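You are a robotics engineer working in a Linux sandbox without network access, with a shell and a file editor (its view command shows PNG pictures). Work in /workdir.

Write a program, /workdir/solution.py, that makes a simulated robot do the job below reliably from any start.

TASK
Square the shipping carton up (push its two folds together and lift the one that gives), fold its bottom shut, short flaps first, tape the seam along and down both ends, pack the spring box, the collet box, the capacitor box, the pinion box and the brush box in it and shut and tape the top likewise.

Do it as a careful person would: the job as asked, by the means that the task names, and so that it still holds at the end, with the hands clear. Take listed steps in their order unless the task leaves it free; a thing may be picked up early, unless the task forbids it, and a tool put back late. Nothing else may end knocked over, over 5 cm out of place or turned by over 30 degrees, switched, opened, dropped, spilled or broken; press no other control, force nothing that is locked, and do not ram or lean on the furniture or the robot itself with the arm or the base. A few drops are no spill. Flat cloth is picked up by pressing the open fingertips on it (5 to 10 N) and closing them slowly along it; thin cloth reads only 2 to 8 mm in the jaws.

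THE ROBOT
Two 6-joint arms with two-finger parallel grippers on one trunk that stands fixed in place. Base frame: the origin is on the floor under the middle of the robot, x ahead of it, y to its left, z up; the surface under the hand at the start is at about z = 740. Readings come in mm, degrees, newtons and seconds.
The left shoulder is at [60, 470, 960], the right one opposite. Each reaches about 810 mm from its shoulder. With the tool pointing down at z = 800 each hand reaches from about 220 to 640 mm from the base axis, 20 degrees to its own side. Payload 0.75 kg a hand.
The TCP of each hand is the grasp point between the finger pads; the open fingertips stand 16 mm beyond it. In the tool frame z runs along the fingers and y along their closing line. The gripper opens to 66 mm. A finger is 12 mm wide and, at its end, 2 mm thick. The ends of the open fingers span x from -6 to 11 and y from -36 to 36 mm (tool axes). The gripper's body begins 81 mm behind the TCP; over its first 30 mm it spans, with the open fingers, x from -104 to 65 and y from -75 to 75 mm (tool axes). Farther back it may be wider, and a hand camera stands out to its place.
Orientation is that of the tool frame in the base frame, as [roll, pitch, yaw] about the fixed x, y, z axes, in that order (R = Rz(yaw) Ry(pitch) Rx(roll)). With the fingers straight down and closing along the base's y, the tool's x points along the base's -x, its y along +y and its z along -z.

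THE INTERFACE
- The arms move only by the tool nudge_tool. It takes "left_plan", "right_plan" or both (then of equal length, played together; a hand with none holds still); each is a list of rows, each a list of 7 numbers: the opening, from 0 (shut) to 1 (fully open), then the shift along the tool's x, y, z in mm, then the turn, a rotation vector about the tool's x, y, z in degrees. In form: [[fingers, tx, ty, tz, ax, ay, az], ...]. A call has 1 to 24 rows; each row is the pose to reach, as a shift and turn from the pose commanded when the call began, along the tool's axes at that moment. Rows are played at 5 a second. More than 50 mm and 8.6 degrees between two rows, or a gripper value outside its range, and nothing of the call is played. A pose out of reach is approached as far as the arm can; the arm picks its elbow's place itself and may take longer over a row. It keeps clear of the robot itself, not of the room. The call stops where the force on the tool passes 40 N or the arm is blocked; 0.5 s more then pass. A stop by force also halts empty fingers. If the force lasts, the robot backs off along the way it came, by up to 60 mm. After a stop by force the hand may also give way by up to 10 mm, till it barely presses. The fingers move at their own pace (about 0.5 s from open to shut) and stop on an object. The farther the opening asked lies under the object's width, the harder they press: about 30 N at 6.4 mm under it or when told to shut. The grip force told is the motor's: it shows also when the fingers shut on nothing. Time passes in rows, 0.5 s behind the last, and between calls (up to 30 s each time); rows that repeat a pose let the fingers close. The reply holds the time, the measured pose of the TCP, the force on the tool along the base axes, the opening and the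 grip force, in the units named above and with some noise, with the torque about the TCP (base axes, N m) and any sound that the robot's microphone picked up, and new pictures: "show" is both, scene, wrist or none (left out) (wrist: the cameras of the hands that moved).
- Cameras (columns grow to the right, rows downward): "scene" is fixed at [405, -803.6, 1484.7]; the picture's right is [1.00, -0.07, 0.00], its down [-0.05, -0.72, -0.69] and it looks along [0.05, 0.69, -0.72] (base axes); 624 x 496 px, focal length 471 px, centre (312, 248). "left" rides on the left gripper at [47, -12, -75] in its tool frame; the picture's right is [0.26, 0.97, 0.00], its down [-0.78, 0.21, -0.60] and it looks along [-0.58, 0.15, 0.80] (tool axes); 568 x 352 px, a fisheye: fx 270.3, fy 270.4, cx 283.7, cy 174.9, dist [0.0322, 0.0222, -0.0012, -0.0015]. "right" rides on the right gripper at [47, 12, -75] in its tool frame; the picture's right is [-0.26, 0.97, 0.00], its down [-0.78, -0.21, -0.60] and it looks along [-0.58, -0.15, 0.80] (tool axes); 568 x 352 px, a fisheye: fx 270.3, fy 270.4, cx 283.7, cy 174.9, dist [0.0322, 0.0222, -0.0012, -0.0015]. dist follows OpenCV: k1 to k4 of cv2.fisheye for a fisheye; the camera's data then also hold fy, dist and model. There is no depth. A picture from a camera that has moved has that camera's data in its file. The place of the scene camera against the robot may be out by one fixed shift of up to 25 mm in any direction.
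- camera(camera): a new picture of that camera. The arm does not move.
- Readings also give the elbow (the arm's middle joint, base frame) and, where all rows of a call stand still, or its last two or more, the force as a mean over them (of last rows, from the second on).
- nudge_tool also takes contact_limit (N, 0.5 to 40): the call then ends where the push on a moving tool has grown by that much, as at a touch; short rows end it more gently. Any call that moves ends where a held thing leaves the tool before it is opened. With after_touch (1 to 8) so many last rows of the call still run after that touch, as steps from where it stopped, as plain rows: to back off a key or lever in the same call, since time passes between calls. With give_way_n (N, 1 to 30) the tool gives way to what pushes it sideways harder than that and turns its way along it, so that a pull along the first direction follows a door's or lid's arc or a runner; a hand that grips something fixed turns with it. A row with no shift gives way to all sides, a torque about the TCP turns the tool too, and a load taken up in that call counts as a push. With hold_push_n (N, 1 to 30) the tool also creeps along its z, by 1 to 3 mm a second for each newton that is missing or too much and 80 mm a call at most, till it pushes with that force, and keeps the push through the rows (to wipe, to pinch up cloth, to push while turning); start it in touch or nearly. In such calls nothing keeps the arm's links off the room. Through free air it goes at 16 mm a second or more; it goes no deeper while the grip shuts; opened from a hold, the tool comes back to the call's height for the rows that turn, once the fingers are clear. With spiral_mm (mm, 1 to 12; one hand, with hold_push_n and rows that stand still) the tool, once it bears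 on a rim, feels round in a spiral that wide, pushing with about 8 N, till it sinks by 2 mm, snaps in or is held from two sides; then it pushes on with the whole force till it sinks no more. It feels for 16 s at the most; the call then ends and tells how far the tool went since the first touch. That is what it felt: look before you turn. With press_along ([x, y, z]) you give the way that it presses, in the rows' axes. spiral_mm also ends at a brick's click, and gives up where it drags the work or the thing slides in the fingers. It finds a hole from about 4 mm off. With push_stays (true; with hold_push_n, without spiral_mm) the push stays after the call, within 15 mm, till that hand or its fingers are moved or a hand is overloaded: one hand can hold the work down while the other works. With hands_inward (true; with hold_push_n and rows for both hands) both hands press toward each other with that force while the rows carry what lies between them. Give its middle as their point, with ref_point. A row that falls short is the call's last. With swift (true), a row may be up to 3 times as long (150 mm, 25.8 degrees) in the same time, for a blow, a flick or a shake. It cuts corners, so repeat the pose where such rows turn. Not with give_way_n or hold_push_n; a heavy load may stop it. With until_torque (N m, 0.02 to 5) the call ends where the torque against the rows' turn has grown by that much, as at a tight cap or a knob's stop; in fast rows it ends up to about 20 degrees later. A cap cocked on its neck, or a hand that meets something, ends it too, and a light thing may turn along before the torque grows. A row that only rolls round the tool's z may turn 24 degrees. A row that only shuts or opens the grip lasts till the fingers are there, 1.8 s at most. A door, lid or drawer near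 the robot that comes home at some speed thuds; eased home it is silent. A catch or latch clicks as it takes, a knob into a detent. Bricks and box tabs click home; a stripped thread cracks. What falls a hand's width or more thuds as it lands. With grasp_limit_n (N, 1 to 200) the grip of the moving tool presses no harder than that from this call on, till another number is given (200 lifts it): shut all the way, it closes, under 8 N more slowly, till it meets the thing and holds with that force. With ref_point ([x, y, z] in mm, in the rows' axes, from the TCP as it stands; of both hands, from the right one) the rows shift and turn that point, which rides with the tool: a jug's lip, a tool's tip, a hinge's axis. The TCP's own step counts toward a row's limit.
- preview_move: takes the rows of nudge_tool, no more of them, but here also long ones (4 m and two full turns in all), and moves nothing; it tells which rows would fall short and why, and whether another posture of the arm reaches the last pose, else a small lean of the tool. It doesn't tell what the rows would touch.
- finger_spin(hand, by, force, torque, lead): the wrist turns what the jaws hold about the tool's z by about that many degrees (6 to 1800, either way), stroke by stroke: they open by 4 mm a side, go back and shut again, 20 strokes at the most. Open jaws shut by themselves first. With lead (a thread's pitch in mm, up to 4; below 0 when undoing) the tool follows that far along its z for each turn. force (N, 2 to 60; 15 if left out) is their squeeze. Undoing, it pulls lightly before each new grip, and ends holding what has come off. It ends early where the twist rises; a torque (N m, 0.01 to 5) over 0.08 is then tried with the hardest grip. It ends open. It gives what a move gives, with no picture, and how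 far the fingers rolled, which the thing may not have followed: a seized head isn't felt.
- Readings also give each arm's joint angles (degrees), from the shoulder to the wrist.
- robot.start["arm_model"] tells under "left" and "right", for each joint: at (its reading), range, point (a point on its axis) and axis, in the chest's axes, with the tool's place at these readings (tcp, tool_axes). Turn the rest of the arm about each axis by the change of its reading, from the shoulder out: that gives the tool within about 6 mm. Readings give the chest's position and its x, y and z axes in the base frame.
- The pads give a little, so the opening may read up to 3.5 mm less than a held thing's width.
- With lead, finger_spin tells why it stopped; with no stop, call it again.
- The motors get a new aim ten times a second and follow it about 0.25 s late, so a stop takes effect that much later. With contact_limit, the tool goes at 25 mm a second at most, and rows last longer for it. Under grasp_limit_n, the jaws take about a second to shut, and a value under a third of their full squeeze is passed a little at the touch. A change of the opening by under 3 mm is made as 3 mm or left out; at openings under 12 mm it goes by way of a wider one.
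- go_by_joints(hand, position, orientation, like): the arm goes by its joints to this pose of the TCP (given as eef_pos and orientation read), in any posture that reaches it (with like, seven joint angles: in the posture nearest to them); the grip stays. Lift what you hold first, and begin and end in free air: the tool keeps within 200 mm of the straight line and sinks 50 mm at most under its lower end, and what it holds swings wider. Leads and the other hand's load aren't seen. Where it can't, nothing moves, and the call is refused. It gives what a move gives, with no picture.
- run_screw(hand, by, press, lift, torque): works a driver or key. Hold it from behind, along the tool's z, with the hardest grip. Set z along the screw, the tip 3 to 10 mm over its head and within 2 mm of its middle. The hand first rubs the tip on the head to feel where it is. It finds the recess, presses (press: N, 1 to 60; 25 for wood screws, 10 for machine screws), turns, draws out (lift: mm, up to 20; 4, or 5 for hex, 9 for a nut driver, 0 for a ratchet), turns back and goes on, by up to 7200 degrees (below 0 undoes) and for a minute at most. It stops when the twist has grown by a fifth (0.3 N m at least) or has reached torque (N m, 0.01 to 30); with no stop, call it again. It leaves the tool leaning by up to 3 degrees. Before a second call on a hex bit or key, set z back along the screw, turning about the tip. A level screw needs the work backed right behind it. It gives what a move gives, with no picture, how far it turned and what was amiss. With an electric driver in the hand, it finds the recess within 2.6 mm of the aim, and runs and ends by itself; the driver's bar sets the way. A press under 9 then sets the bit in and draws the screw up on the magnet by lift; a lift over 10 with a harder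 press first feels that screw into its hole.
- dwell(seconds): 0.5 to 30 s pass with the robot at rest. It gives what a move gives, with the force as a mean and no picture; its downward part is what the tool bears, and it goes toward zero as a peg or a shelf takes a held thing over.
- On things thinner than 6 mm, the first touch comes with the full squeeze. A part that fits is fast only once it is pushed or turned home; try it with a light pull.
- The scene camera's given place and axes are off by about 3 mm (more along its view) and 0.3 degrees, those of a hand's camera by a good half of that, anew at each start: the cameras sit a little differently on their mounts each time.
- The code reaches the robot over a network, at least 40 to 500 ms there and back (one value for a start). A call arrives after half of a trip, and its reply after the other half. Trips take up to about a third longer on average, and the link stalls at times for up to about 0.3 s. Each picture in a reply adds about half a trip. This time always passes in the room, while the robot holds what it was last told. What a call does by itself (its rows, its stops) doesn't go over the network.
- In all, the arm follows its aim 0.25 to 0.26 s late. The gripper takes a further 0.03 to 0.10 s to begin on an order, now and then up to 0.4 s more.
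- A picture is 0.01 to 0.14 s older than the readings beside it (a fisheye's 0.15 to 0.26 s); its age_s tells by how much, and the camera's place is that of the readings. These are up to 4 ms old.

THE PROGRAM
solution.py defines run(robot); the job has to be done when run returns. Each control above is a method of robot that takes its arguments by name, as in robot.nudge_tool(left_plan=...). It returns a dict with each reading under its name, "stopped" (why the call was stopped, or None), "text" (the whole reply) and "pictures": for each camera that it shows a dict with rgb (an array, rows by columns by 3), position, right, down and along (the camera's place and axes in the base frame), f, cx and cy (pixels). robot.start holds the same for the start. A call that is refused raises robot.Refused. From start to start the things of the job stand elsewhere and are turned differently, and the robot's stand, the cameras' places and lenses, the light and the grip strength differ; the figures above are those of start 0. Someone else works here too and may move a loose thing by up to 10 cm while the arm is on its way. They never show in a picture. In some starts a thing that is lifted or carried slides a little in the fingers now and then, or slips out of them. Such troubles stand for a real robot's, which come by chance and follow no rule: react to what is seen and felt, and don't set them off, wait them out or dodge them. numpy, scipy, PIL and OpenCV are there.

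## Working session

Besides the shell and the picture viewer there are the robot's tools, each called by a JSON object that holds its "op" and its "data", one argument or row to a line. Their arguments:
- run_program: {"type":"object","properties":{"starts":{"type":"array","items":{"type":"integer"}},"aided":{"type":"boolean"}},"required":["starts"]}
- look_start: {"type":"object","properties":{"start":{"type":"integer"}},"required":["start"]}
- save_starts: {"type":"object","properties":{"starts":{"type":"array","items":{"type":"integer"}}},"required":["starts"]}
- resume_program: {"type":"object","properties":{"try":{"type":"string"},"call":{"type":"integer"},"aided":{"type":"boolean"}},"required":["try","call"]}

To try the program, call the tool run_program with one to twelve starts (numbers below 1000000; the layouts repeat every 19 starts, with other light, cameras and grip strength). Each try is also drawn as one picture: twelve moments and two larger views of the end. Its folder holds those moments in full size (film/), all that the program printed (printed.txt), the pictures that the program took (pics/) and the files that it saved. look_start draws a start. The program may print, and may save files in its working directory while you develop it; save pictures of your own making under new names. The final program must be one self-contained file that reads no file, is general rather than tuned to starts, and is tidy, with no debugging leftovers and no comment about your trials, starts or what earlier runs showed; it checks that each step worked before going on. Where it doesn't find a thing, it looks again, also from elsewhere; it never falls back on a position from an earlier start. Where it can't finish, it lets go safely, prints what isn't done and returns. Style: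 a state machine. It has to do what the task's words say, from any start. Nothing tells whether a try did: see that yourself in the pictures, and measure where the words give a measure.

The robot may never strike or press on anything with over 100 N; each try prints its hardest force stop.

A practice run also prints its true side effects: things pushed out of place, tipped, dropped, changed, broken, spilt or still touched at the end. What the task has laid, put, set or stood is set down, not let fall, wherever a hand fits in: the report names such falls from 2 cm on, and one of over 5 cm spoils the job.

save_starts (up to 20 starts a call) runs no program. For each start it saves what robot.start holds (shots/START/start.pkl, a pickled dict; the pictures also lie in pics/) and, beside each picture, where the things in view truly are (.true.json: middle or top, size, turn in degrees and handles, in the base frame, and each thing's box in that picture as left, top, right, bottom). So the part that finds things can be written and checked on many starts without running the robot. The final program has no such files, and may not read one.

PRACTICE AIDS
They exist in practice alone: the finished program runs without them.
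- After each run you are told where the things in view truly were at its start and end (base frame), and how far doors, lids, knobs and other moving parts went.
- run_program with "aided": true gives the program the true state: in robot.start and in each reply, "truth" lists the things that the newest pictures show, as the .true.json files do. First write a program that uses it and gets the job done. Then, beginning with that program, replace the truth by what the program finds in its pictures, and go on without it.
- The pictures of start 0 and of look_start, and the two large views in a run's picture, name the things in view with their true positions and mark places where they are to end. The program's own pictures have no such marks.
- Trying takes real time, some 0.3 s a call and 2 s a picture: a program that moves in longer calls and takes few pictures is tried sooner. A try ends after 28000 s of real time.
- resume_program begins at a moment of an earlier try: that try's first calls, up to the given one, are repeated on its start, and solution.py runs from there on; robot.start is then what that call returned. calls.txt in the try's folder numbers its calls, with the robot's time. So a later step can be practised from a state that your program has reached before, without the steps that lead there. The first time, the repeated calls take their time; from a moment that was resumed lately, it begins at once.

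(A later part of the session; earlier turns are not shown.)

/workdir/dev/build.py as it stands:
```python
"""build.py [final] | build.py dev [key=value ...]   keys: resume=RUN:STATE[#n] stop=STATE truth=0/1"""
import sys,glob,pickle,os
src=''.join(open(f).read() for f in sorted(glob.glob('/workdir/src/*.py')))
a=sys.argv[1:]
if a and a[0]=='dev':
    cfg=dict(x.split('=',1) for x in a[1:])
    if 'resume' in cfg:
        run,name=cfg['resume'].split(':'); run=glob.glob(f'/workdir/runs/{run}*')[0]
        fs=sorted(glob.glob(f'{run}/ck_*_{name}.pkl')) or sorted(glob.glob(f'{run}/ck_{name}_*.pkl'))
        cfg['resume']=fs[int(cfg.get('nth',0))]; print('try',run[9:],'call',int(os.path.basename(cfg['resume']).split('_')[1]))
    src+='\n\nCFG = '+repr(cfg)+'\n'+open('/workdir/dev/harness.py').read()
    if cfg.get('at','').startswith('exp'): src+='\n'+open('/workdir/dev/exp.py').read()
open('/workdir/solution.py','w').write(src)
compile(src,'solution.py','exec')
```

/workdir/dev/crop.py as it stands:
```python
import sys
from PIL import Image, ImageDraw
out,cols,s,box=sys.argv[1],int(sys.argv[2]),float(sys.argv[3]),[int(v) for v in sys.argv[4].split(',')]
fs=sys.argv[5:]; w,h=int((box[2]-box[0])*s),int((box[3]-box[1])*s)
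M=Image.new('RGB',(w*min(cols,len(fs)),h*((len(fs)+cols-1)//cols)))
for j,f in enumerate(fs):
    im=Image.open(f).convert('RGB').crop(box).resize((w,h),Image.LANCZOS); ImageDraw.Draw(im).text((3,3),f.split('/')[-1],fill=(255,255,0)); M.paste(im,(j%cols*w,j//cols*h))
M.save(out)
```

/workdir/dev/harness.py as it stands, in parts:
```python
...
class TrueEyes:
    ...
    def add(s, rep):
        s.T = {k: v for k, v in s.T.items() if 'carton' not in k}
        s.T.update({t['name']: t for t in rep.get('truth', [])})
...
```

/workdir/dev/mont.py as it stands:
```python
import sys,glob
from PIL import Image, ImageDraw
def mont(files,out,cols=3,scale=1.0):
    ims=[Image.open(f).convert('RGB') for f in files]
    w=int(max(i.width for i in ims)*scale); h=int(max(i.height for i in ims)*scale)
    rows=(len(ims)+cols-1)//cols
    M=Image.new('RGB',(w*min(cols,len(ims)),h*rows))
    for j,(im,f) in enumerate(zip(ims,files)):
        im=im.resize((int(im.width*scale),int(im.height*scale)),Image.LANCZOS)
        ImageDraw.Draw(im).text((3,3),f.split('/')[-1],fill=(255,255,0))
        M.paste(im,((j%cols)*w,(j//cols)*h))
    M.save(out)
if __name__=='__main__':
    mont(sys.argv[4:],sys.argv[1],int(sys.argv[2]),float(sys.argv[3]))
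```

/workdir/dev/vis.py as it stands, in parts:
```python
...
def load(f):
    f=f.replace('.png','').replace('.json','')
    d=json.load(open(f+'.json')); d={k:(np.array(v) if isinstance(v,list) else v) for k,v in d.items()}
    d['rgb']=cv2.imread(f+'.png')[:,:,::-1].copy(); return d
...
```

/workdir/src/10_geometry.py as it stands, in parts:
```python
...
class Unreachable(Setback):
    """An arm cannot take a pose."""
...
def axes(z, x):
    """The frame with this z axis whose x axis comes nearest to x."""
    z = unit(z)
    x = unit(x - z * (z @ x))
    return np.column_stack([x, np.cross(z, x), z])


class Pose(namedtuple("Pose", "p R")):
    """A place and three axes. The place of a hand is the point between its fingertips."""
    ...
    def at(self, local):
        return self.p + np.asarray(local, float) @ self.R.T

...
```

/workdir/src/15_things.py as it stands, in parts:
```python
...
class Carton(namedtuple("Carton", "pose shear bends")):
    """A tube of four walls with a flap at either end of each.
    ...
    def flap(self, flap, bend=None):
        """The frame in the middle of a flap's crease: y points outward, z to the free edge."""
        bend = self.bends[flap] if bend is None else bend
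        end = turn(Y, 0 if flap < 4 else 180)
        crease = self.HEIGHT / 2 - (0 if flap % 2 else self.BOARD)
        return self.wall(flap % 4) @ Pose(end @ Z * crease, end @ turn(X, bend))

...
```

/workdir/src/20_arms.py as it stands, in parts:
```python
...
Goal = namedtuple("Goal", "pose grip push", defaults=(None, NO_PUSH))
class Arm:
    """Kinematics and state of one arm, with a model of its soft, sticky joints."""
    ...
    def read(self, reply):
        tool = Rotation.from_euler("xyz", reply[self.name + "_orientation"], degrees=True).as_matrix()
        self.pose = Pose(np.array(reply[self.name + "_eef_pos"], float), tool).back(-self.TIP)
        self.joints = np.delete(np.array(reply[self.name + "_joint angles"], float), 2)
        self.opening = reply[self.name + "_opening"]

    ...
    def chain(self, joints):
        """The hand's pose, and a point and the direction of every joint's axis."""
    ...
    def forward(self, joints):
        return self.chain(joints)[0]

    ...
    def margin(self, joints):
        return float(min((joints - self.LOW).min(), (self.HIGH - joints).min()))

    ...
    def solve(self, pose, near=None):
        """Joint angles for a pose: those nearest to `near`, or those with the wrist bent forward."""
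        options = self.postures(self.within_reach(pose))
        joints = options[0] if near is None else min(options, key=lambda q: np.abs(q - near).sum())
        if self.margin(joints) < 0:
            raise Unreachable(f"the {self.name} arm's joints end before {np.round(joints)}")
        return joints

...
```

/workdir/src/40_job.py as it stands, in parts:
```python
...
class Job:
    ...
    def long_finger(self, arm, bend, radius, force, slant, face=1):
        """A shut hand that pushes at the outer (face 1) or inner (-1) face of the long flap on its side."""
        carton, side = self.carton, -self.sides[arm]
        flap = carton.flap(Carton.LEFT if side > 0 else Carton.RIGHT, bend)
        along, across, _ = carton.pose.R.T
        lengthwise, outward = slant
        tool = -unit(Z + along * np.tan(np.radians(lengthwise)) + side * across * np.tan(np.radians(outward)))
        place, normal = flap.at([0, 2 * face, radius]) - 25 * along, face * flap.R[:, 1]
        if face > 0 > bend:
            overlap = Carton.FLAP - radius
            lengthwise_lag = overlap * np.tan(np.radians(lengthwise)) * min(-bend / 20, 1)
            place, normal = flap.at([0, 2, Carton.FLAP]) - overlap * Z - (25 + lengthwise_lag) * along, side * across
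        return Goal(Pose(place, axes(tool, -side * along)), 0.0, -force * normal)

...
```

{"op": "resume_program", "data": {
  "try": "runs/082_start18",
  "call": 505,
  "aided": true
}}

```text
start 18: the program crashed; ended at 1668 s after 31 calls; force stops 0; side effects: sp gun is still touched; picture: runs/083_start18/film.png
truly, at the start (base frame, mm): shipping carton middle [463.0, -45.0, 742.0], turned -90.0 degrees; spring box middle [440.0, 269.0, 753.0], turned -82.0 degrees; shipping carton inside top [421.0, -45.0, 818.0], turned -90.0 degrees; collet box middle [370.0, 283.0, 755.0], turned -106.0 degrees; capacitor box middle [462.0, 148.0, 756.0], turned -169.0 degrees; pinion box middle [515.0, 281.0, 758.0], turned -7.0 degrees; brush box middle [593.0, 277.0, 752.0], turned 98.0 degrees; shipping carton front bottom flap middle [377.0, -44.0, 742.0], turned to 0.0 degrees (shut 90.0, open 0.0); shipping carton back bottom flap middle [376.0, -194.0, 751.0], turned to 0.0 degrees (shut 90.0, open 0.0); shipping carton left bottom flap middle [381.0, -9.0, 748.0], turned to 0.0 degrees (shut 90.0, open 0.0); shipping carton right bottom flap middle [380.0, -229.0, 744.0], turned to -0.0 degrees (shut 90.0, open 0.0); shipping carton left wall middle [463.0, -10.0, 748.0], turned to 2.0 degrees (shut 90.0, open 0.0); shipping carton back wall middle [462.0, -195.0, 751.0], turned to 178.0 degrees (shut 90.0, open 0.0); shipping carton right wall middle [462.0, -230.0, 744.0], turned to 2.0 degrees (shut 90.0, open 0.0); shipping carton front top flap middle [550.0, -45.0, 742.0], turned to 0.0 degrees (shut 90.0, open 0.0); shipping carton left top flap middle [546.0, -10.0, 748.0], turned to 0.0 degrees (shut 90.0, open 0.0)
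truly, at the end (base frame, mm): shipping carton middle [476.0, -99.0, 790.0], turned -35.0 degrees; red tape gun middle [620.0, -387.0, 769.0], turned 12.0 degrees; shipping carton right wall middle [523.0, -227.0, 790.0], turned to 89.7 degrees (shut 90.0, open 0.0); shipping carton right top flap middle [492.0, -205.0, 836.0], turned to 87.0 degrees (shut 90.0, open 0.0); shipping carton back top flap middle [404.0, -201.0, 863.0], turned to 48.9 degrees (shut 90.0, open 0.0); shipping carton front bottom flap middle [454.0, -130.0, 742.0], turned to 90.0 degrees (shut 90.0, open 0.0); shipping carton front top flap middle [459.0, -123.0, 862.0], turned to 50.9 degrees (shut 90.0, open 0.0); shipping carton left top flap middle [372.0, -119.0, 836.0], turned to 87.2 degrees (shut 90.0, open 0.0)
truly, parts that move: shipping carton front bottom flap turns from 90 (shut) to 0 (open) degrees: 0 at the start, 0 to 90 on the way, 90 at the end; shipping carton back bottom flap turns from 90 (shut) to 0 (open) degrees: 0 at the start, 0 to 90 on the way, 90 at the end; shipping carton left bottom flap turns from 90 (shut) to 0 (open) degrees: 0 at the start, 0 to 89.7 on the way, 89.7 at the end; shipping carton right bottom flap turns from 90 (shut) to 0 (open) degrees: -0 at the start, -0 to -0 on the way, -0 at the end; shipping carton left wall turns from 90 (shut) to 0 (open) degrees: 2 at the start, 2 to 89.7 on the way, 89.7 at the end; shipping carton back wall turns from 90 (shut) to 0 (open) degrees: 178 at the start, 90.3 to 178 on the way, 90.3 at the end; shipping carton right wall turns from 90 (shut) to 0 (open) degrees: 2 at the start, 2 to 89.7 on the way, 89.7 at the end; shipping carton front top flap turns from 90 (shut) to 0 (open) degrees: 0 at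 the start, -54.9 to 90.3 on the way, 50.9 at the end
== #505 t=1563 fold_long C[ 425 -168  790] y-55 t0 w92 b82/-55/84/-60
#509 [(-45, 15), (35, 20)] l[-2 -1 10]o0 r[ 1 -1  0]o0 C[ 425 -168  790] y-55 t0 w92 b82/-55/84/-60
#512 upright l[ -2   1 -14]o0 r[ 1 -1 -1]o0 C[ 426 -162  790] y-41 t0 w92 b82/6/83/5
#514 (0, 30) l[15 12 -8]o0 r[-2  0  0]o0 C[ 434 -159  790] y-38 t0 w90 b84/30/85/27
#515 (45, 90) l[-5 -5  8]o0 r[-7  2  0]o0 C[ 431 -162  790] y-35 t0 w90 b90/90/90/90
== #525 t=1642 take_gun C[ 431 -162  790] y-35 t0 w90 b87/51/87/49
#536 gripped r[0 1 0]o22 C[ 432 -162  790] y-35 t0 w90 b87/51/87/49
Traceback (most recent call last):
  File "solution.py", line 1298, in run
    state = state()
  File "solution.py", line 982, in take_gun
    rig.move({arm: hold + 190 * Z}, step=10)
    ~~~~~~~~^^^^^^^^^^^^^^^^^^^^^^^^^^^^^^^^
  File "solution.py", line 424, in move
    joints = arm.solve(last[arm].pose.toward(goal.pose, share), near)
  File "solution.py", line 302, in solve
    raise Unreachable(f"the {self.name} arm's joints end before {np.round(joints)}")
<run_path>.Unreachable: the right arm's joints end before [  6.  27.  92.   2.  43. 173.]
```

```bash
cd /workdir; python - <<'E'
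s=open('src/40_job.py').read()
old=s[s.index("        if face > 0 > bend:"):s.index("        return Goal(Pose(place, axes(tool, -side * along))")]
new='''        if face > 0:
            overlap = Carton.FLAP - radius
            if bend < 0:
                place, normal = flap.at([0, 2, Carton.FLAP]) - overlap * Z - 25 * along, side * across
            flank = 6 * side * across - along * max(overlap, 0) * np.tan(np.radians(lengthwise + 20 * np.sign(lengthwise)))
            place = place + flank * np.clip(1 - bend / 45, 0, 1)
'''
s=s.replace(old,new)
open('src/40_job.py','w').write(s)
s=open('src/20_arms.py').read()
s=s.replace('''        if self.margin(joints) < 0:
            raise Unreachable(f"the {self.name} arm's joints end before {np.round(joints)}")
        return joints''','''        if self.margin(joints) < -12:
            raise Unreachable(f"the {self.name} arm's joints end before {np.round(joints)}")
        return np.clip(joints, self.LOW, self.HIGH)''')
open('src/20_arms.py','w').write(s)
E
cat dev/dry2.py; python dev/build.py dev resume=082:fold_long
```

```text
"""kinematic dry run: dry2.py start [WORKx WORKy yaw]"""
import sys,glob,pickle,json
exec(''.join(open(f).read() for f in sorted(glob.glob('/workdir/src/*.py'))))
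np.set_printoptions(suppress=True, precision=0, linewidth=200)
def truth(s):
    T={}
    for c in('scene','left','right'):
        for t in json.load(open(f'/workdir/shots/{s}/pics/000_{c}.true.json'))['things']: T[t['name']]=t
    return T
class FakeRobot:
    class Refused(Exception): pass
    def __init__(s,n): s.start=pickle.load(open(f'/workdir/shots/{n}/start.pkl','rb'))
class Eyes:
    def __init__(s,rig): s.rig=rig
    def carton(s,e):
        if e: return e
        t=T.get('shipping carton',dict(centre=[425,-205,742],yaw=-113)); R=axes(-turn(Z,t['yaw'])@Y,heading(t['yaw']))
        return Carton(Pose(np.array(t['centre'])+R@[75,4.6,0],R),2.0,(0.0,)*8)
    def gun(s):
        t=T.get('red tape gun',dict(centre=[620,-520,769],yaw=5)); return upright(t['centre'],t['yaw'])
    def boxes(s): return {n:upright(T[n+' box']['centre'],T[n+' box']['yaw']) for n in BOXES if n+' box' in T}
    def gun_hold(s,g): return g
    def box(s,n,a,g): return g
st={}; DBG=__import__('os').environ.get('DBG')
def upd(k,v,f=min): st[k]=f(st.get(k,v),v)
def play(rig,tracks,**o):
    rig.rips+=1
    for knots in zip(*tracks.values()):
        for a,(q,g,p) in zip(tracks,knots):
            upd(a.name[0]+'jump',np.abs(q-a.aim).max(),max); a.aim,a.grip,a.push=q,g,p; a.joints=q; a.pose=a.forward(q); a.synced=True
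            upd(a.name[0]+'lim',a.margin(q)); upd(a.name[0]+'q5',abs(q[4]))
            b=a.balls(q); upd(a.name[0]+'z',(b[4:,2]-b[4:,3]).min()-TABLE); upd(a.name[0]+'bench',(gap(a.BENCH,b[:,:3])-b[:,3]).min())
            if DBG and (gap(a.BENCH,b[:,:3])-b[:,3]).min()<0: print(a.name,q,a.pose.p,(gap(a.BENCH,b[:,:3])-b[:,3]).argmin(),b[(gap(a.BENCH,b[:,:3])-b[:,3]).argmin()])
            if job.carton: upd(a.name[0]+'cart',min((gap(k,b[4:13,:3])-b[4:13,3]).min() for k in job.carton.blocks()[:4]))
        A,B=[a.balls(a.aim) for a in rig.arms]; skip=[0,1,2,3]
        A=np.delete(A,skip,0); upd('arms',(np.linalg.norm(A[:,None,:3]-B[4:,:3],axis=2)-B[4:,3]-A[:,3:]).min())
Rig.play=play; Rig.call=lambda *a,**k:None
def sync(rig,a,q): a.aim=a.joints=q; a.pose=a.forward(q); a.synced=True; upd(a.name[0]+'flips',st.get(a.name[0]+'flips',0)+1,max)
Rig.sync=sync
wr=Arm.within_reach
def within(a,p):
    r=wr(a,p)
    if sys._getframe(1).f_code.co_name not in('solve','ease','<listcomp>'): upd(a.name[0]+'lean',r.angle_to(p),max)
    return r
Arm.within_reach=within
Job.note=lambda j,w: notes.append(w) if not isinstance(w,str) else None
def dry(n,verbose=True,only=None):
    global T,job,notes
    T=truth(n); job=Job(FakeRobot(n)); state=job.survey
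    for _ in range(45):
        if not state: break
        st.clear(); notes=[]; name=state.__name__; t0=__import__('time').process_time()
        try: state=state()
        except Setback as e: print(n,name,'FAIL',e); return
        if verbose and (not only or name in only): print(f'{name:13s}',' '.join(f'{k}={v:.0f}' for k,v in sorted(st.items()) if not(k.endswith(('lim','bench','cart','z','q5','arms')) and v>30 or k.endswith('lean') and v<1 or k.endswith('jump') and v<20)),[tuple(round(v) if isinstance(v,float) else v for v in x) if isinstance(x,tuple) else x for x in notes[:2]],f'{__import__("time").process_time()-t0:.0f}s')
if __name__=='__main__':
    if len(sys.argv)>2: Job.WORK=np.array([float(v) for v in sys.argv[2:4]]); Job.WORK_YAW=float(sys.argv[4])
    for n in sys.argv[1].split(','): print('start',n); dry(int(n),only=__import__('os').environ.get('ONLY'))
try runs/082_start18 call 505
```

{"op": "resume_program", "data": {
  "try": "runs/082_start18",
  "call": 505,
  "aided": true
}}

```text
start 18: the program ran to its end; ended at 1857 s after 104 calls; force stops 0; side effects: none; picture: runs/084_start18/film.png
truly, at the start (base frame, mm): shipping carton middle [463.0, -45.0, 742.0], turned -90.0 degrees; spring box middle [440.0, 269.0, 753.0], turned -82.0 degrees; shipping carton inside top [421.0, -45.0, 818.0], turned -90.0 degrees; collet box middle [370.0, 283.0, 755.0], turned -106.0 degrees; capacitor box middle [462.0, 148.0, 756.0], turned -169.0 degrees; pinion box middle [515.0, 281.0, 758.0], turned -7.0 degrees; brush box middle [593.0, 277.0, 752.0], turned 98.0 degrees; shipping carton front bottom flap middle [377.0, -44.0, 742.0], turned to 0.0 degrees (shut 90.0, open 0.0); shipping carton back bottom flap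 middle [376.0, -194.0, 751.0], turned to 0.0 degrees (shut 90.0, open 0.0); shipping carton left bottom flap middle [381.0, -9.0, 748.0], turned to 0.0 degrees (shut 90.0, open 0.0); shipping carton right bottom flap middle [380.0, -229.0, 744.0], turned to -0.0 degrees (shut 90.0, open 0.0); shipping carton left wall middle [463.0, -10.0, 748.0], turned to 2.0 degrees (shut 90.0, open 0.0); shipping carton back wall middle [462.0, -195.0, 751.0], turned to 178.0 degrees (shut 90.0, open 0.0); shipping carton right wall middle [462.0, -230.0, 744.0], turned to 2.0 degrees (shut 90.0, open 0.0); shipping carton front top flap middle [550.0, -45.0, 742.0], turned to 0.0 degrees (shut 90.0, open 0.0); shipping carton left top flap middle [546.0, -10.0, 748.0], turned to 0.0 degrees (shut 90.0, open 0.0)
truly, at the end (base frame, mm): shipping carton middle [482.0, -103.0, 790.0], turned -44.0 degrees; shipping carton back top flap middle [403.0, -187.0, 838.0], turned to 90.0 degrees (shut 90.0, open 0.0); shipping carton left top flap middle [376.0, -108.0, 834.0], turned to 90.0 degrees (shut 90.0, open 0.0); shipping carton back wall middle [377.0, -215.0, 790.0], turned to 90.5 degrees (shut 90.0, open 0.0); shipping carton front top flap middle [456.0, -131.0, 838.0], turned to 90.3 degrees (shut 90.0, open 0.0); shipping carton right top flap middle [483.0, -210.0, 834.0], turned to 90.0 degrees (shut 90.0, open 0.0); shipping carton left wall middle [349.0, -82.0, 790.0], turned to 89.5 degrees (shut 90.0, open 0.0); shipping carton right wall middle [510.0, -236.0, 790.0], turned to 89.5 degrees (shut 90.0, open 0.0)
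truly, parts that move: shipping carton front bottom flap turns from 90 (shut) to 0 (open) degrees: 0 at the start, 0 to 90 on the way, 90 at the end; shipping carton back bottom flap turns from 90 (shut) to 0 (open) degrees: 0 at the start, 0 to 0 on the way, 0 at the end; shipping carton left bottom flap turns from 90 (shut) to 0 (open) degrees: 0 at the start, 0 to 89.7 on the way, 89.7 at the end; shipping carton right bottom flap turns from 90 (shut) to 0 (open) degrees: -0 at the start, -0 to -0 on the way, -0 at the end; shipping carton left wall turns from 90 (shut) to 0 (open) degrees: 2 at the start, 2 to 89.6 on the way, 89.5 at the end; shipping carton back wall turns from 90 (shut) to 0 (open) degrees: 178 at the start, 90.4 to 178 on the way, 90.5 at the end; shipping carton right wall turns from 90 (shut) to 0 (open) degrees: 2 at the start, 2 to 89.6 on the way, 89.5 at the end; shipping carton front top flap turns from 90 (shut) to 0 (open) degrees: 0 at the start, -54.9 to 90.3 on the way, 90.3 at the end
C[ 428 -160  790] y-44 t0 w90 b90/89/90/90 roller[149   6  75] lean6 hold[-47 -18 -11] s34
#547 pressed l[-10  -2   9]o66 r[ 1 -2 -7]o23 C[ 429 -160  790] y-44 t0 w90 b90/89/90/90 roller[127  -4 -63] lean13 hold[-50 -19 -10] s35 rip
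#548 rolled l[-10  -2   9]o66 r[ 0 -1 -8]o24 C[ 428 -160  790] y-44 t0 w90 b90/89/90/90 roller[126  -7 -28] lean13 hold[-49 -19 -11] s36 rip, snap, rip
#549 overrun l[-10  -2   9]o66 r[-2  4  0]o24 C[ 429 -160  790] y-44 t0 w90 b90/89/90/90 roller[120   2   4] lean13 hold[-49 -18 -11] s35 rip, rip
#556 pressed l[-10  -2   9]o66 r[-3  0  0]o22 C[ 429 -160  790] y-44 t0 w90 b90/90/90/90 roller[104  -6  11] lean12 hold[-51 -18 -12] s35
#557 rolled l[-10  -2   9]o66 r[-2 -1  0]o22  roller[72 -6 11] lean12 hold[-51 -18 -12] s35 rip
#558 rolled l[-10  -2   9]o66 r[-2 -2  0]o22  roller[40 -8 11] lean12 hold[-51 -18 -12] s36 rip
#559 rolled l[-10  -2   9]o66 r[-1 -2  1]o22  roller[ 6 -7 11] lean12 hold[-51 -18 -13] s35 rip
#560 overrun l[-10  -2   9]o66 r[-2 -2  1]o22  roller[ 6 -7 11] lean12 hold[-52 -18 -12] s35
#562 aside l[0 3 9]o0 r[-2  1  0]o22 C[ 430 -161  790] y-45 t0 w90 b90/90/90/90 roller[ 2 -6 30] lean12 hold[-52 -18 -13] s36
#568 pressed l[0 3 9]o0 r[ 2 -3  0]o22  roller[24 -5 11] lean12 hold[-52 -18 -12] s36 rip
#569 rolled l[0 3 9]o0 r[ 2 -2  0]o22  roller[-16  -7  11] lean12 hold[-52 -19 -13] s36 rip
#570 rolled l[0 3 9]o0 r[ 2 -3  0]o22  roller[-54  -8  11] lean12 hold[-52 -18 -12] s36 rip
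#571 rolled l[0 3 9]o0 r[ 2 -4  1]o22  roller[-92  -9  11] lean12 hold[-53 -19 -13] s36 rip
#572 overrun l[0 3 9]o0 r[-5  1 -8]o22  roller[-122  -16    2] lean12 hold[-53 -18 -13] s36 rip
#580 pressed l[1 2 9]o0 r[-2  1 -6]o23 C[ 431 -162  790] y-45 t0 w90 b90/90/90/90 roller[-125   -7  -30] lean51 hold[-58 -17 -13] s36 rip
#581 rolled l[1 2 9]o0 r[-3  0  0]o23  roller[-126   -7  -55] lean50 hold[-58 -18 -14] s36 rip, snap, rip
#582 overrun l[1 2 9]o0 r[-4  0  0]o23 C[ 431 -163  790] y-45 t0 w90 b90/90/90/90 roller[-126   -9  -67] lean50 hold[-58 -18 -13] s36 rip
#588 corner l[1 2 9]o0 r[ 5 -4  9]o24  roller[-114   -6    9] lean51 hold[-58 -17 -14] s36 snap, rip rip
#589 cut l[1 2 9]o0 r[0 1 0]o23  roller[-211   -1   47] lean25 hold[-56 -18 -13] s35 snap
== #592 t=1810 put_gun C[ 428 -159  790] y-44 t0 w90 b87/90/87/90
   hold [-51.7 -15.9 -10.3] z [ 84.8   1.5 -53. ] slope 32
#598 down r[ 9  0 10]o22 C[ 430 -159  790] y-44 t0 w90 b90/90/90/90 roller[418  55 -69] lean84 hold[-54 -14 -11] s66
#606 [10.0, -7.0, 0.0, 1] r[ 1 -2 -1]o66
```

```bash
cd /workdir; head -20 runs/084*/printed.txt
```

```text
== #505 t=1563 fold_long C[ 425 -168  790] y-55 t0 w92 b82/-55/84/-60
#509 [(-50, 15), (35, 20)] l[-1 -2 11]o0 r[1 0 0]o0 C[ 425 -168  790] y-55 t0 w92 b82/-55/84/-60
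#512 upright l[ -3   3 -22]o0 r[ 3 -2  0]o0 C[ 421 -172  790] y-54 t0 w92 b82/8/84/7
#514 (0, 30) l[15 11 -9]o0 r[-4  2 -1]o0 C[ 429 -158  790] y-45 t0 w90 b84/32/85/27
#515 (45, 90) l[-5 -5  8]o0 r[-5  4  0]o0 C[ 428 -159  790] y-44 t0 w90 b90/90/90/90
== #523 t=1643 take_gun C[ 428 -159  790] y-44 t0 w90 b87/51/87/49
#533 gripped r[0 1 1]o22 C[ 428 -159  790] y-44 t0 w90 b87/51/87/49
   hold [-47.4 -16.4  -9.6] z [ 81.7  -0.5 -57.7] slope 35
== #534 t=1672 tape C[ 428 -159  790] y-44 t0 w90 b87/51/87/49
   hold [-46.8 -17.6 -10.4] z [ 82.4   1.5 -56.7] slope 35
#541 held l[-10  -2   9]o66 r[ 1  1 -1]o22 C[ 428 -160  790] y-44 t0 w90 b90/89/90/90 roller[149   6  75] lean6 hold[-47 -18 -11] s34
#547 pressed l[-10  -2   9]o66 r[ 1 -2 -7]o23 C[ 429 -160  790] y-44 t0 w90 b90/89/90/90 roller[127  -4 -63] lean13 hold[-50 -19 -10] s35 rip
#548 rolled l[-10  -2   9]o66 r[ 0 -1 -8]o24 C[ 428 -160  790] y-44 t0 w90 b90/89/90/90 roller[126  -7 -28] lean13 hold[-49 -19 -11] s36 rip, snap, rip
#549 overrun l[-10  -2   9]o66 r[-2  4  0]o24 C[ 429 -160  790] y-44 t0 w90 b90/89/90/90 roller[120   2   4] lean13 hold[-49 -18 -11] s35 rip, rip
#556 pressed l[-10  -2   9]o66 r[-3  0  0]o22 C[ 429 -160  790] y-44 t0 w90 b90/90/90/90 roller[104  -6  11] lean12 hold[-51 -18 -12] s35
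#557 rolled l[-10  -2   9]o66 r[-2 -1  0]o22  roller[72 -6 11] lean12 hold[-51 -18 -12] s35 rip
#558 rolled l[-10  -2   9]o66 r[-2 -2  0]o22  roller[40 -8 11] lean12 hold[-51 -18 -12] s36 rip
#559 rolled l[-10  -2   9]o66 r[-1 -2  1]o22  roller[ 6 -7 11] lean12 hold[-51 -18 -13] s35 rip
#560 overrun l[-10  -2   9]o66 r[-2 -2  1]o22  roller[ 6 -7 11] lean12 hold[-52 -18 -12] s35
#562 aside l[0 3 9]o0 r[-2  1  0]o22 C[ 430 -161  790] y-45 t0 w90 b90/90/90/90 roller[ 2 -6 30] lean12 hold[-52 -18 -13] s36
```

View /workdir/runs/084_start18/film.png

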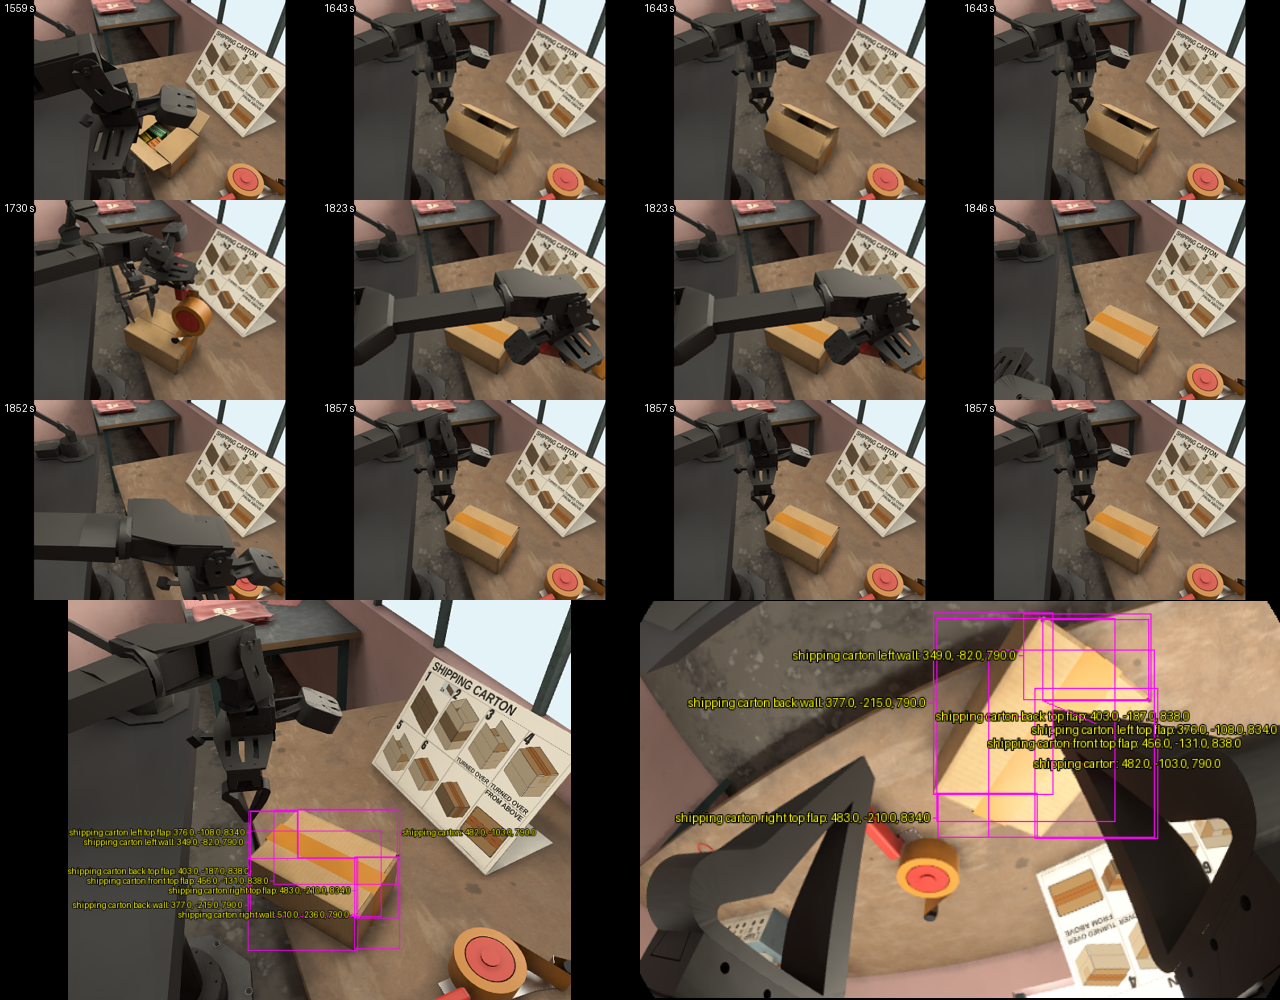

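```bash
cd /workdir; ls runs/084*/film runs/084*/pics; python dev/crop.py /tmp/m.png 2 4 200,220,440,460 runs/084*/film/07_* runs/084*/film/11_*; grep -n "snap" runs/075*/printed.txt; grep -n "pressed\|overrun" runs/075*/printed.txt | cut -c1-200
```

```text
runs/084_start18/film:
00_1559s.png
01_1643s.png
02_1643s.png
03_1643s.png
04_1730s.png
05_1823s.png
06_1823s.png
07_1846s.png
08_1852s.png
09_1857s.png
10_1857s.png
11_1857s.png

runs/084_start18/pics:
600_scene.json
600_scene.png
602_right.json
602_right.png
682_scene.json
682_scene.png
684_right.json
684_right.png
685_scene.json
685_scene.png
687_scene.json
687_scene.png
22:#180 cut r[-1  1  3]o23  roller[-215   34   54] lean23 hold[-59 -17 -12] s32 snap
4:#137 pressed r[-1  0  0]o23  roller[126   1 -56] lean12 hold[-53 -19 -11] s31
6:#139 overrun r[-23  29   7]o22 C[ 445 -138  864] y-48 t0 w88 b90/89/90/90 roller[62 11 12] lean5 hold[-53 -17 -10] s29 rip
7:#145 pressed r[-5 -2  0]o22  roller[88 -1 12] lean12 hold[-54 -17 -11] s29 rip
11:#149 overrun r[-4 -1  0]o22  roller[-13  -2  12] lean12 hold[-55 -17 -11] s30
13:#157 pressed r[ 0 -2  1]o22  roller[ 6  2 12] lean12 hold[-55 -17 -10] s30 rip
17:#161 overrun r[ -5  -1 -11]o22  roller[-139  -11    0] lean12 hold[-55 -18 -12] s30
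18:#171 pressed r[-1  1 -3]o23 C[ 444 -139  864] y-48 t0 w88 b90/90/90/90 roller[-126    4  -29] lean51 hold[-60 -16 -11] s29 rip rip
20:#173 overrun r[-2  1 -5]o24  roller[-125    0  -72] lean50 hold[-61 -16 -12] s30
```

View /tmp/m.png

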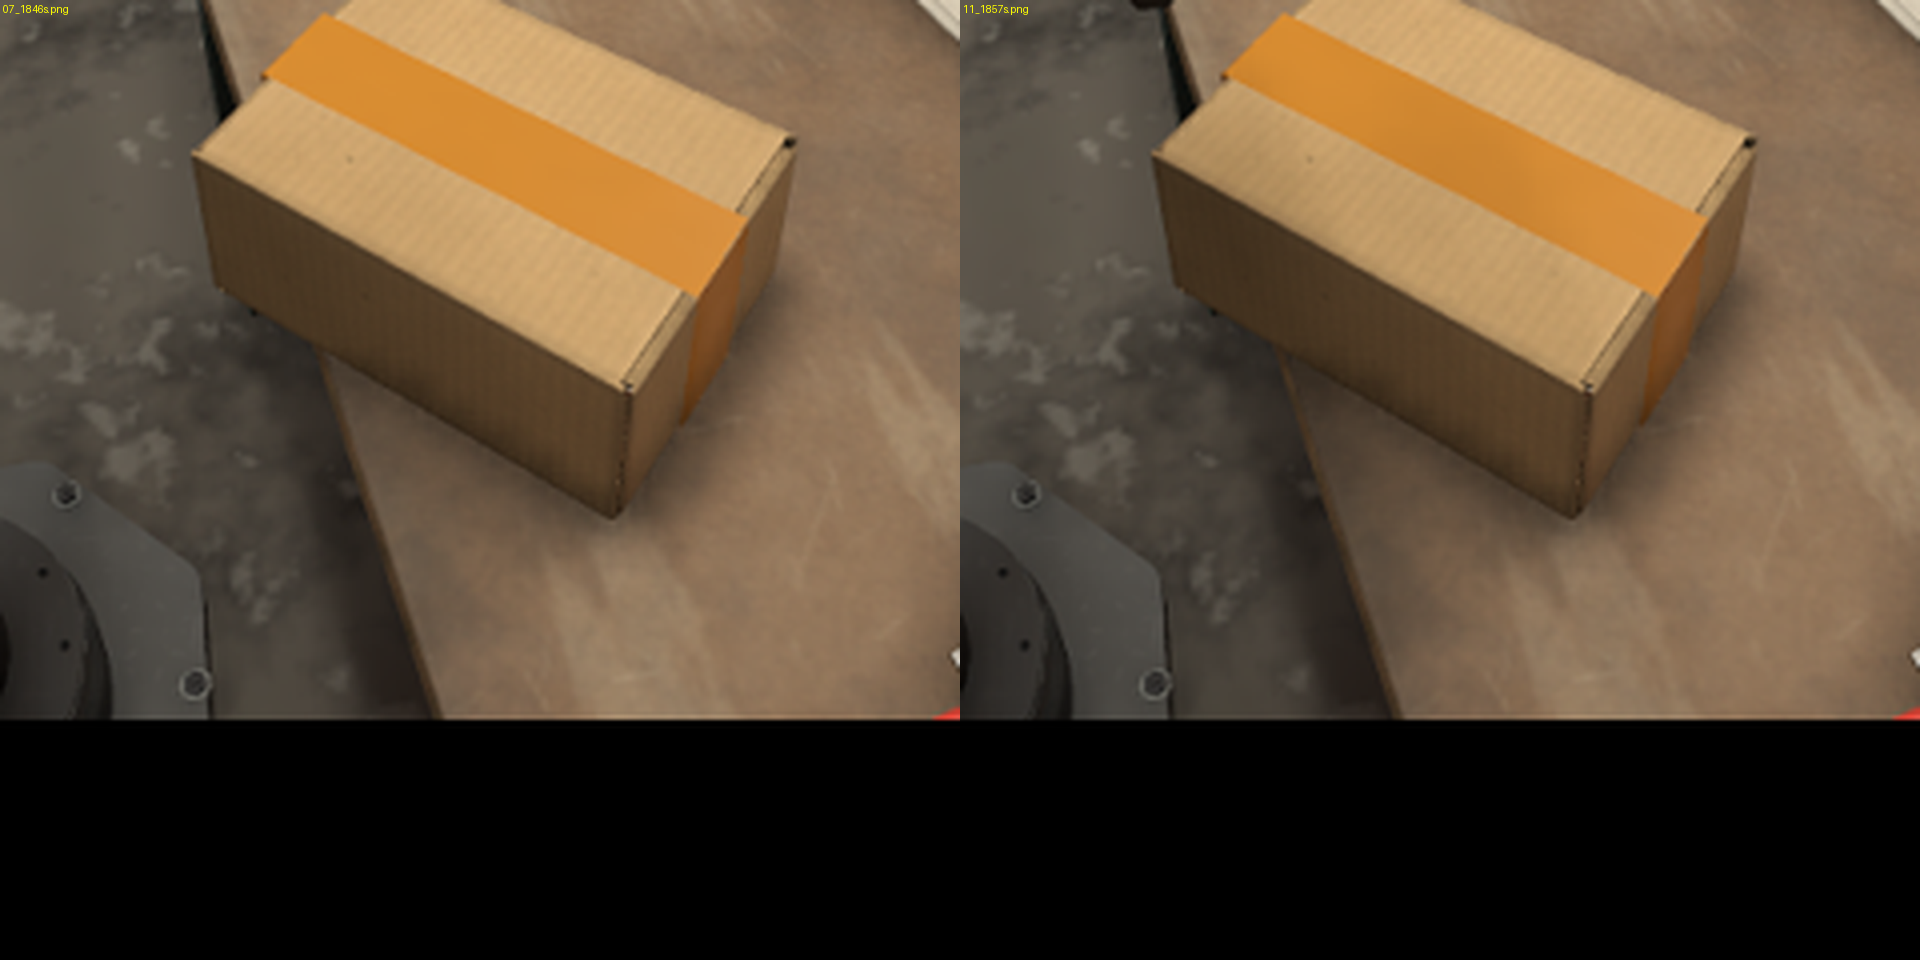

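```bash
cd /workdir
cat dev/vis.py; python dev/mont.py /tmp/m.png 5 0.62 $(for i in $(seq 0 18); do echo shots/$i/pics/000_scene.png; done); cat shots/3/pics/000_left.json; ls shots
```

```text
import numpy as np, json, cv2
from lib import *
def load(f):
    f=f.replace('.png','').replace('.json','')
    d=json.load(open(f+'.json')); d={k:(np.array(v) if isinstance(v,list) else v) for k,v in d.items()}
    d['rgb']=cv2.imread(f+'.png')[:,:,::-1].copy(); return d
def camR(c):
    M=np.c_[c['right'],c['down'],c['along']]; u,_,v=np.linalg.svd(M); return u@v
def proj(c,P,R=None,t=None):
    R=camR(c) if R is None else R; t=c['position'] if t is None else t
    v=(np.atleast_2d(P)-t)@R
    if 'dist' in c:
        r=np.hypot(v[:,0],v[:,1])+1e-9; th=np.arctan2(r,v[:,2]); k=c['dist']; t2=np.minimum(th,1.6)**2
        d=th*(1+t2*(k[0]+t2*(k[1]+t2*(k[2]+t2*k[3]))))
        return np.c_[c['cx']+c['f']*d*v[:,0]/r,c['cy']+c['fy']*d*v[:,1]/r]
    return np.c_[c['cx']+c['f']*v[:,0]/v[:,2],c['cy']+c['f']*v[:,1]/v[:,2]]
def rays(c,uv,R=None):
    R=camR(c) if R is None else R; uv=np.atleast_2d(uv).astype(float)
    x=(uv[:,0]-c['cx'])/c['f']; y=(uv[:,1]-c['cy'])/c.get('fy',c['f'])
    if 'dist' in c:
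        d=np.hypot(x,y)+1e-9; th=d.copy(); k=c['dist']
        for i in range(12):
            t2=th*th; th=d/(1+t2*(k[0]+t2*(k[1]+t2*(k[2]+t2*k[3]))))
        v=np.c_[np.sin(th)*x/d,np.sin(th)*y/d,np.cos(th)]
    else:
        v=np.c_[x,y,np.ones(len(x))]; v/=np.linalg.norm(v,axis=1)[:,None]
    return v@R.T
def onplane(c,uv,z,R=None,t=None):
    t=c['position'] if t is None else t
    r=rays(c,uv,R); return t+r*((z-t[2])/r[:,2])[:,None]
def draw(im,c,segs,col=(0,255,0),s=1,R=None,t=None):
    for a,b in segs:
        uv=proj(c,np.linspace(a,b,12),R,t)
        if np.abs(uv).max()<5000: cv2.polylines(im,[np.round((uv+0.5)*s*16-8).astype(np.int32)],False,col,1,cv2.LINE_AA,4)
def boxsegs(c,size,yaw):
    R=Rz(yaw); h=np.array(size)/2; P=lambda a,b,d:np.array(c)+R@(h*[a,b,d]); S=[]
    for a,b,a2,b2 in((1,1,1,-1),(1,-1,-1,-1),(-1,-1,-1,1),(-1,1,1,1)):
        S+=[(P(a,b,1),P(a2,b2,1)),(P(a,b,-1),P(a2,b2,-1)),(P(a,b,1),P(a,b,-1))]
    return S
def truthsegs(th):
    S=[]
    for t in th:
        if t['name'].endswith(' box'): S+=boxsegs(t['centre'],t['size'],t['yaw'])
        if t['name']=='shipping carton':
            S+=boxsegs(np.array(t['centre'])+Rz(t['yaw'])@[75,0,9],[370,246,0],t['yaw'])
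    return S
{"position": [292.2, 83.3, 1081.0], "right": [-0.2511, 0.9677, 0.0211], "down": [0.784, 0.1906, 0.5908], "along": [0.5677, 0.1648, -0.8066], "f": 270.3, "cx": 283.7, "cy": 174.9, "fy": 270.4, "dist": [0.0322, 0.0222, -0.0012, -0.0015], "model": "fisheye", "age_s": 0.206}0
1
10
11
12
13
14
15
16
17
18
2
3
4
5
6
7
8
9
```

View /tmp/m.png

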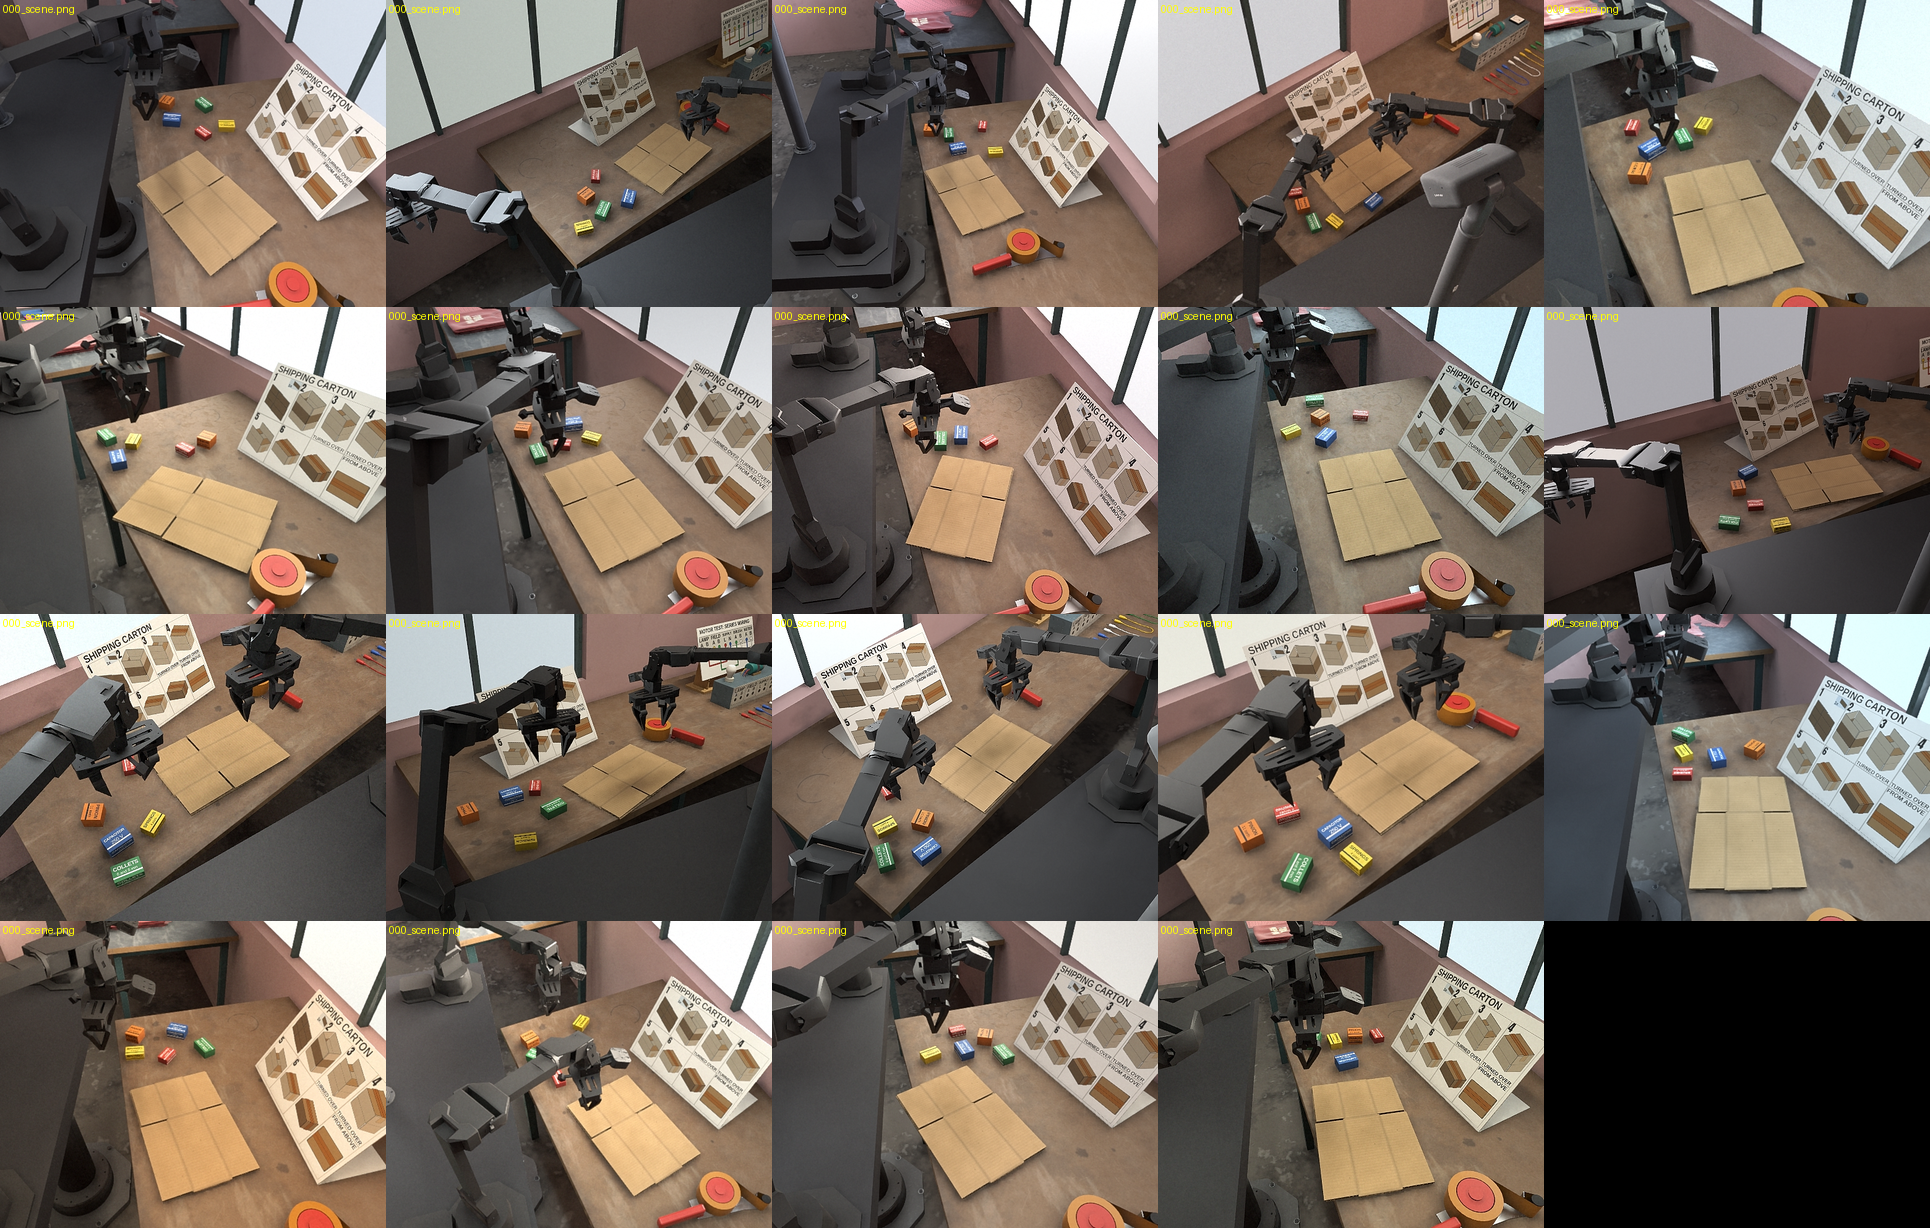

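```bash
cd /workdir; python - <<'E'
import json,glob,numpy as np
np.set_printoptions(suppress=True,precision=2)
fs=[f'shots/{i}/pics/000_scene.json' for i in range(19)]
seen=set()
for r in sorted(glob.glob('runs/*')):
    s=r.split('start')[1]
    g=glob.glob(r+'/pics/*scene.json')
    if int(s)>18 and s not in seen and g: seen.add(s); fs.append(g[0])
for f in fs:
    d=json.load(open(f)); print(f[:18],np.round(d['position']),np.array(d['along']),d['f'],d['cx'],d['cy'],d.get('dist'))
exec(''.join(open(f).read() for f in sorted(glob.glob('/workdir/src/*.py'))))
import pickle
st=pickle.load(open('shots/0/start.pkl','rb'))
for n in('left','right'):
    a=Arm(n,st); print(a.forward(Job.PARKED), a.chain(Job.PARKED)[1])
E
python dev/mont.py /tmp/m.png 4 0.84 $(for i in 0 1 3 9 11 15 16 18; do echo shots/$i/pics/000_left.png shots/$i/pics/000_right.png; done)
```

```text
shots/0/pics/000_s [ 405. -804. 1485.] [ 0.05  0.69 -0.72] 471.0 312.0 248.0 None
shots/1/pics/000_s [-384.  692. 1911.] [ 0.64 -0.35 -0.68] 639.2 312.0 248.0 None
shots/2/pics/000_s [  334. -1327.  1903.] [ 0.05  0.76 -0.64] 681.4 312.0 248.0 None
shots/3/pics/000_s [-455.  463. 2175.] [ 0.54 -0.34 -0.77] 681.4 312.0 248.0 None
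shots/4/pics/000_s [ 241. -853. 1468.] [ 0.29  0.71 -0.64] 627.6 312.0 248.0 None
shots/5/pics/000_s [ 241. -748. 1364.] [ 0.29  0.75 -0.6 ] 524.4 312.0 248.0 None
shots/6/pics/000_s [ 238. -676. 1452.] [ 0.22  0.7  -0.67] 516.5 312.0 248.0 None
shots/7/pics/000_s [  322. -1045.  1772.] [ 0.1   0.69 -0.72] 681.4 312.0 248.0 None
shots/8/pics/000_s [ 350. -797. 1415.] [ 0.12  0.73 -0.67] 513.9 312.0 248.0 None
shots/9/pics/000_s [-586.  581. 1772.] [ 0.75 -0.26 -0.6 ] 660.4 312.0 248.0 None
shots/10/pics/000_ [ -60.  222. 1520.] [ 0.55 -0.33 -0.77] 549.4 312.0 248.0 None
shots/11/pics/000_ [-513.  456. 1547.] [ 0.75 -0.38 -0.54] 681.4 312.0 248.0 None
shots/12/pics/000_ [-189.  336. 1754.] [ 0.5  -0.44 -0.74] 681.4 312.0 248.0 None
shots/13/pics/000_ [-125.  263. 1496.] [ 0.62 -0.37 -0.69] 654.8 312.0 248.0 None
shots/14/pics/000_ [ 364. -691. 1391.] [ 0.1   0.77 -0.63] 543.6 312.0 248.0 None
shots/15/pics/000_ [ 444. -753. 1488.] [ 0.06  0.7  -0.71] 532.1 312.0 248.0 None
shots/16/pics/000_ [ 199. -875. 1878.] [ 0.17  0.6  -0.78] 681.4 312.0 248.0 None
shots/17/pics/000_ [ 318. -680. 1423.] [ 0.1   0.71 -0.69] 508.2 312.0 248.0 None
shots/18/pics/000_ [ 340. -633. 1410.] [ 0.14  0.74 -0.66] 518.1 312.0 248.0 None
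runs/061_start26/p [ 107. -841. 1393.] [ 0.43  0.65 -0.63] 643.0 312.0 248.0 None
runs/061_start49/p [-137.  463. 1888.] [ 0.46 -0.39 -0.8 ] 681.4 312.0 248.0 None
Pose(p=array([ 235.78,  551.97, 1089.23]), R=array([[-0.85, -0.42,  0.31],
       [-0.4 ,  0.91,  0.14],
       [-0.34,  0.  , -0.94]])) [[  60.    470.    960.  ]
 [  60.    470.    960.  ]
 [ -93.8   398.28 1214.56]
 [ 168.82  520.75 1292.2 ]
 [ 168.82  520.75 1292.2 ]
 [ 168.82  520.75 1292.2 ]]
Pose(p=array([ 235.78, -551.97, 1089.23]), R=array([[-0.85,  0.42,  0.31],
       [ 0.4 ,  0.91, -0.14],
       [-0.34,  0.  , -0.94]])) [[  60.   -470.    960.  ]
 [  60.   -470.    960.  ]
 [ -93.8  -398.28 1214.56]
 [ 168.82 -520.75 1292.2 ]
 [ 168.82 -520.75 1292.2 ]
 [ 168.82 -520.75 1292.2 ]]
```

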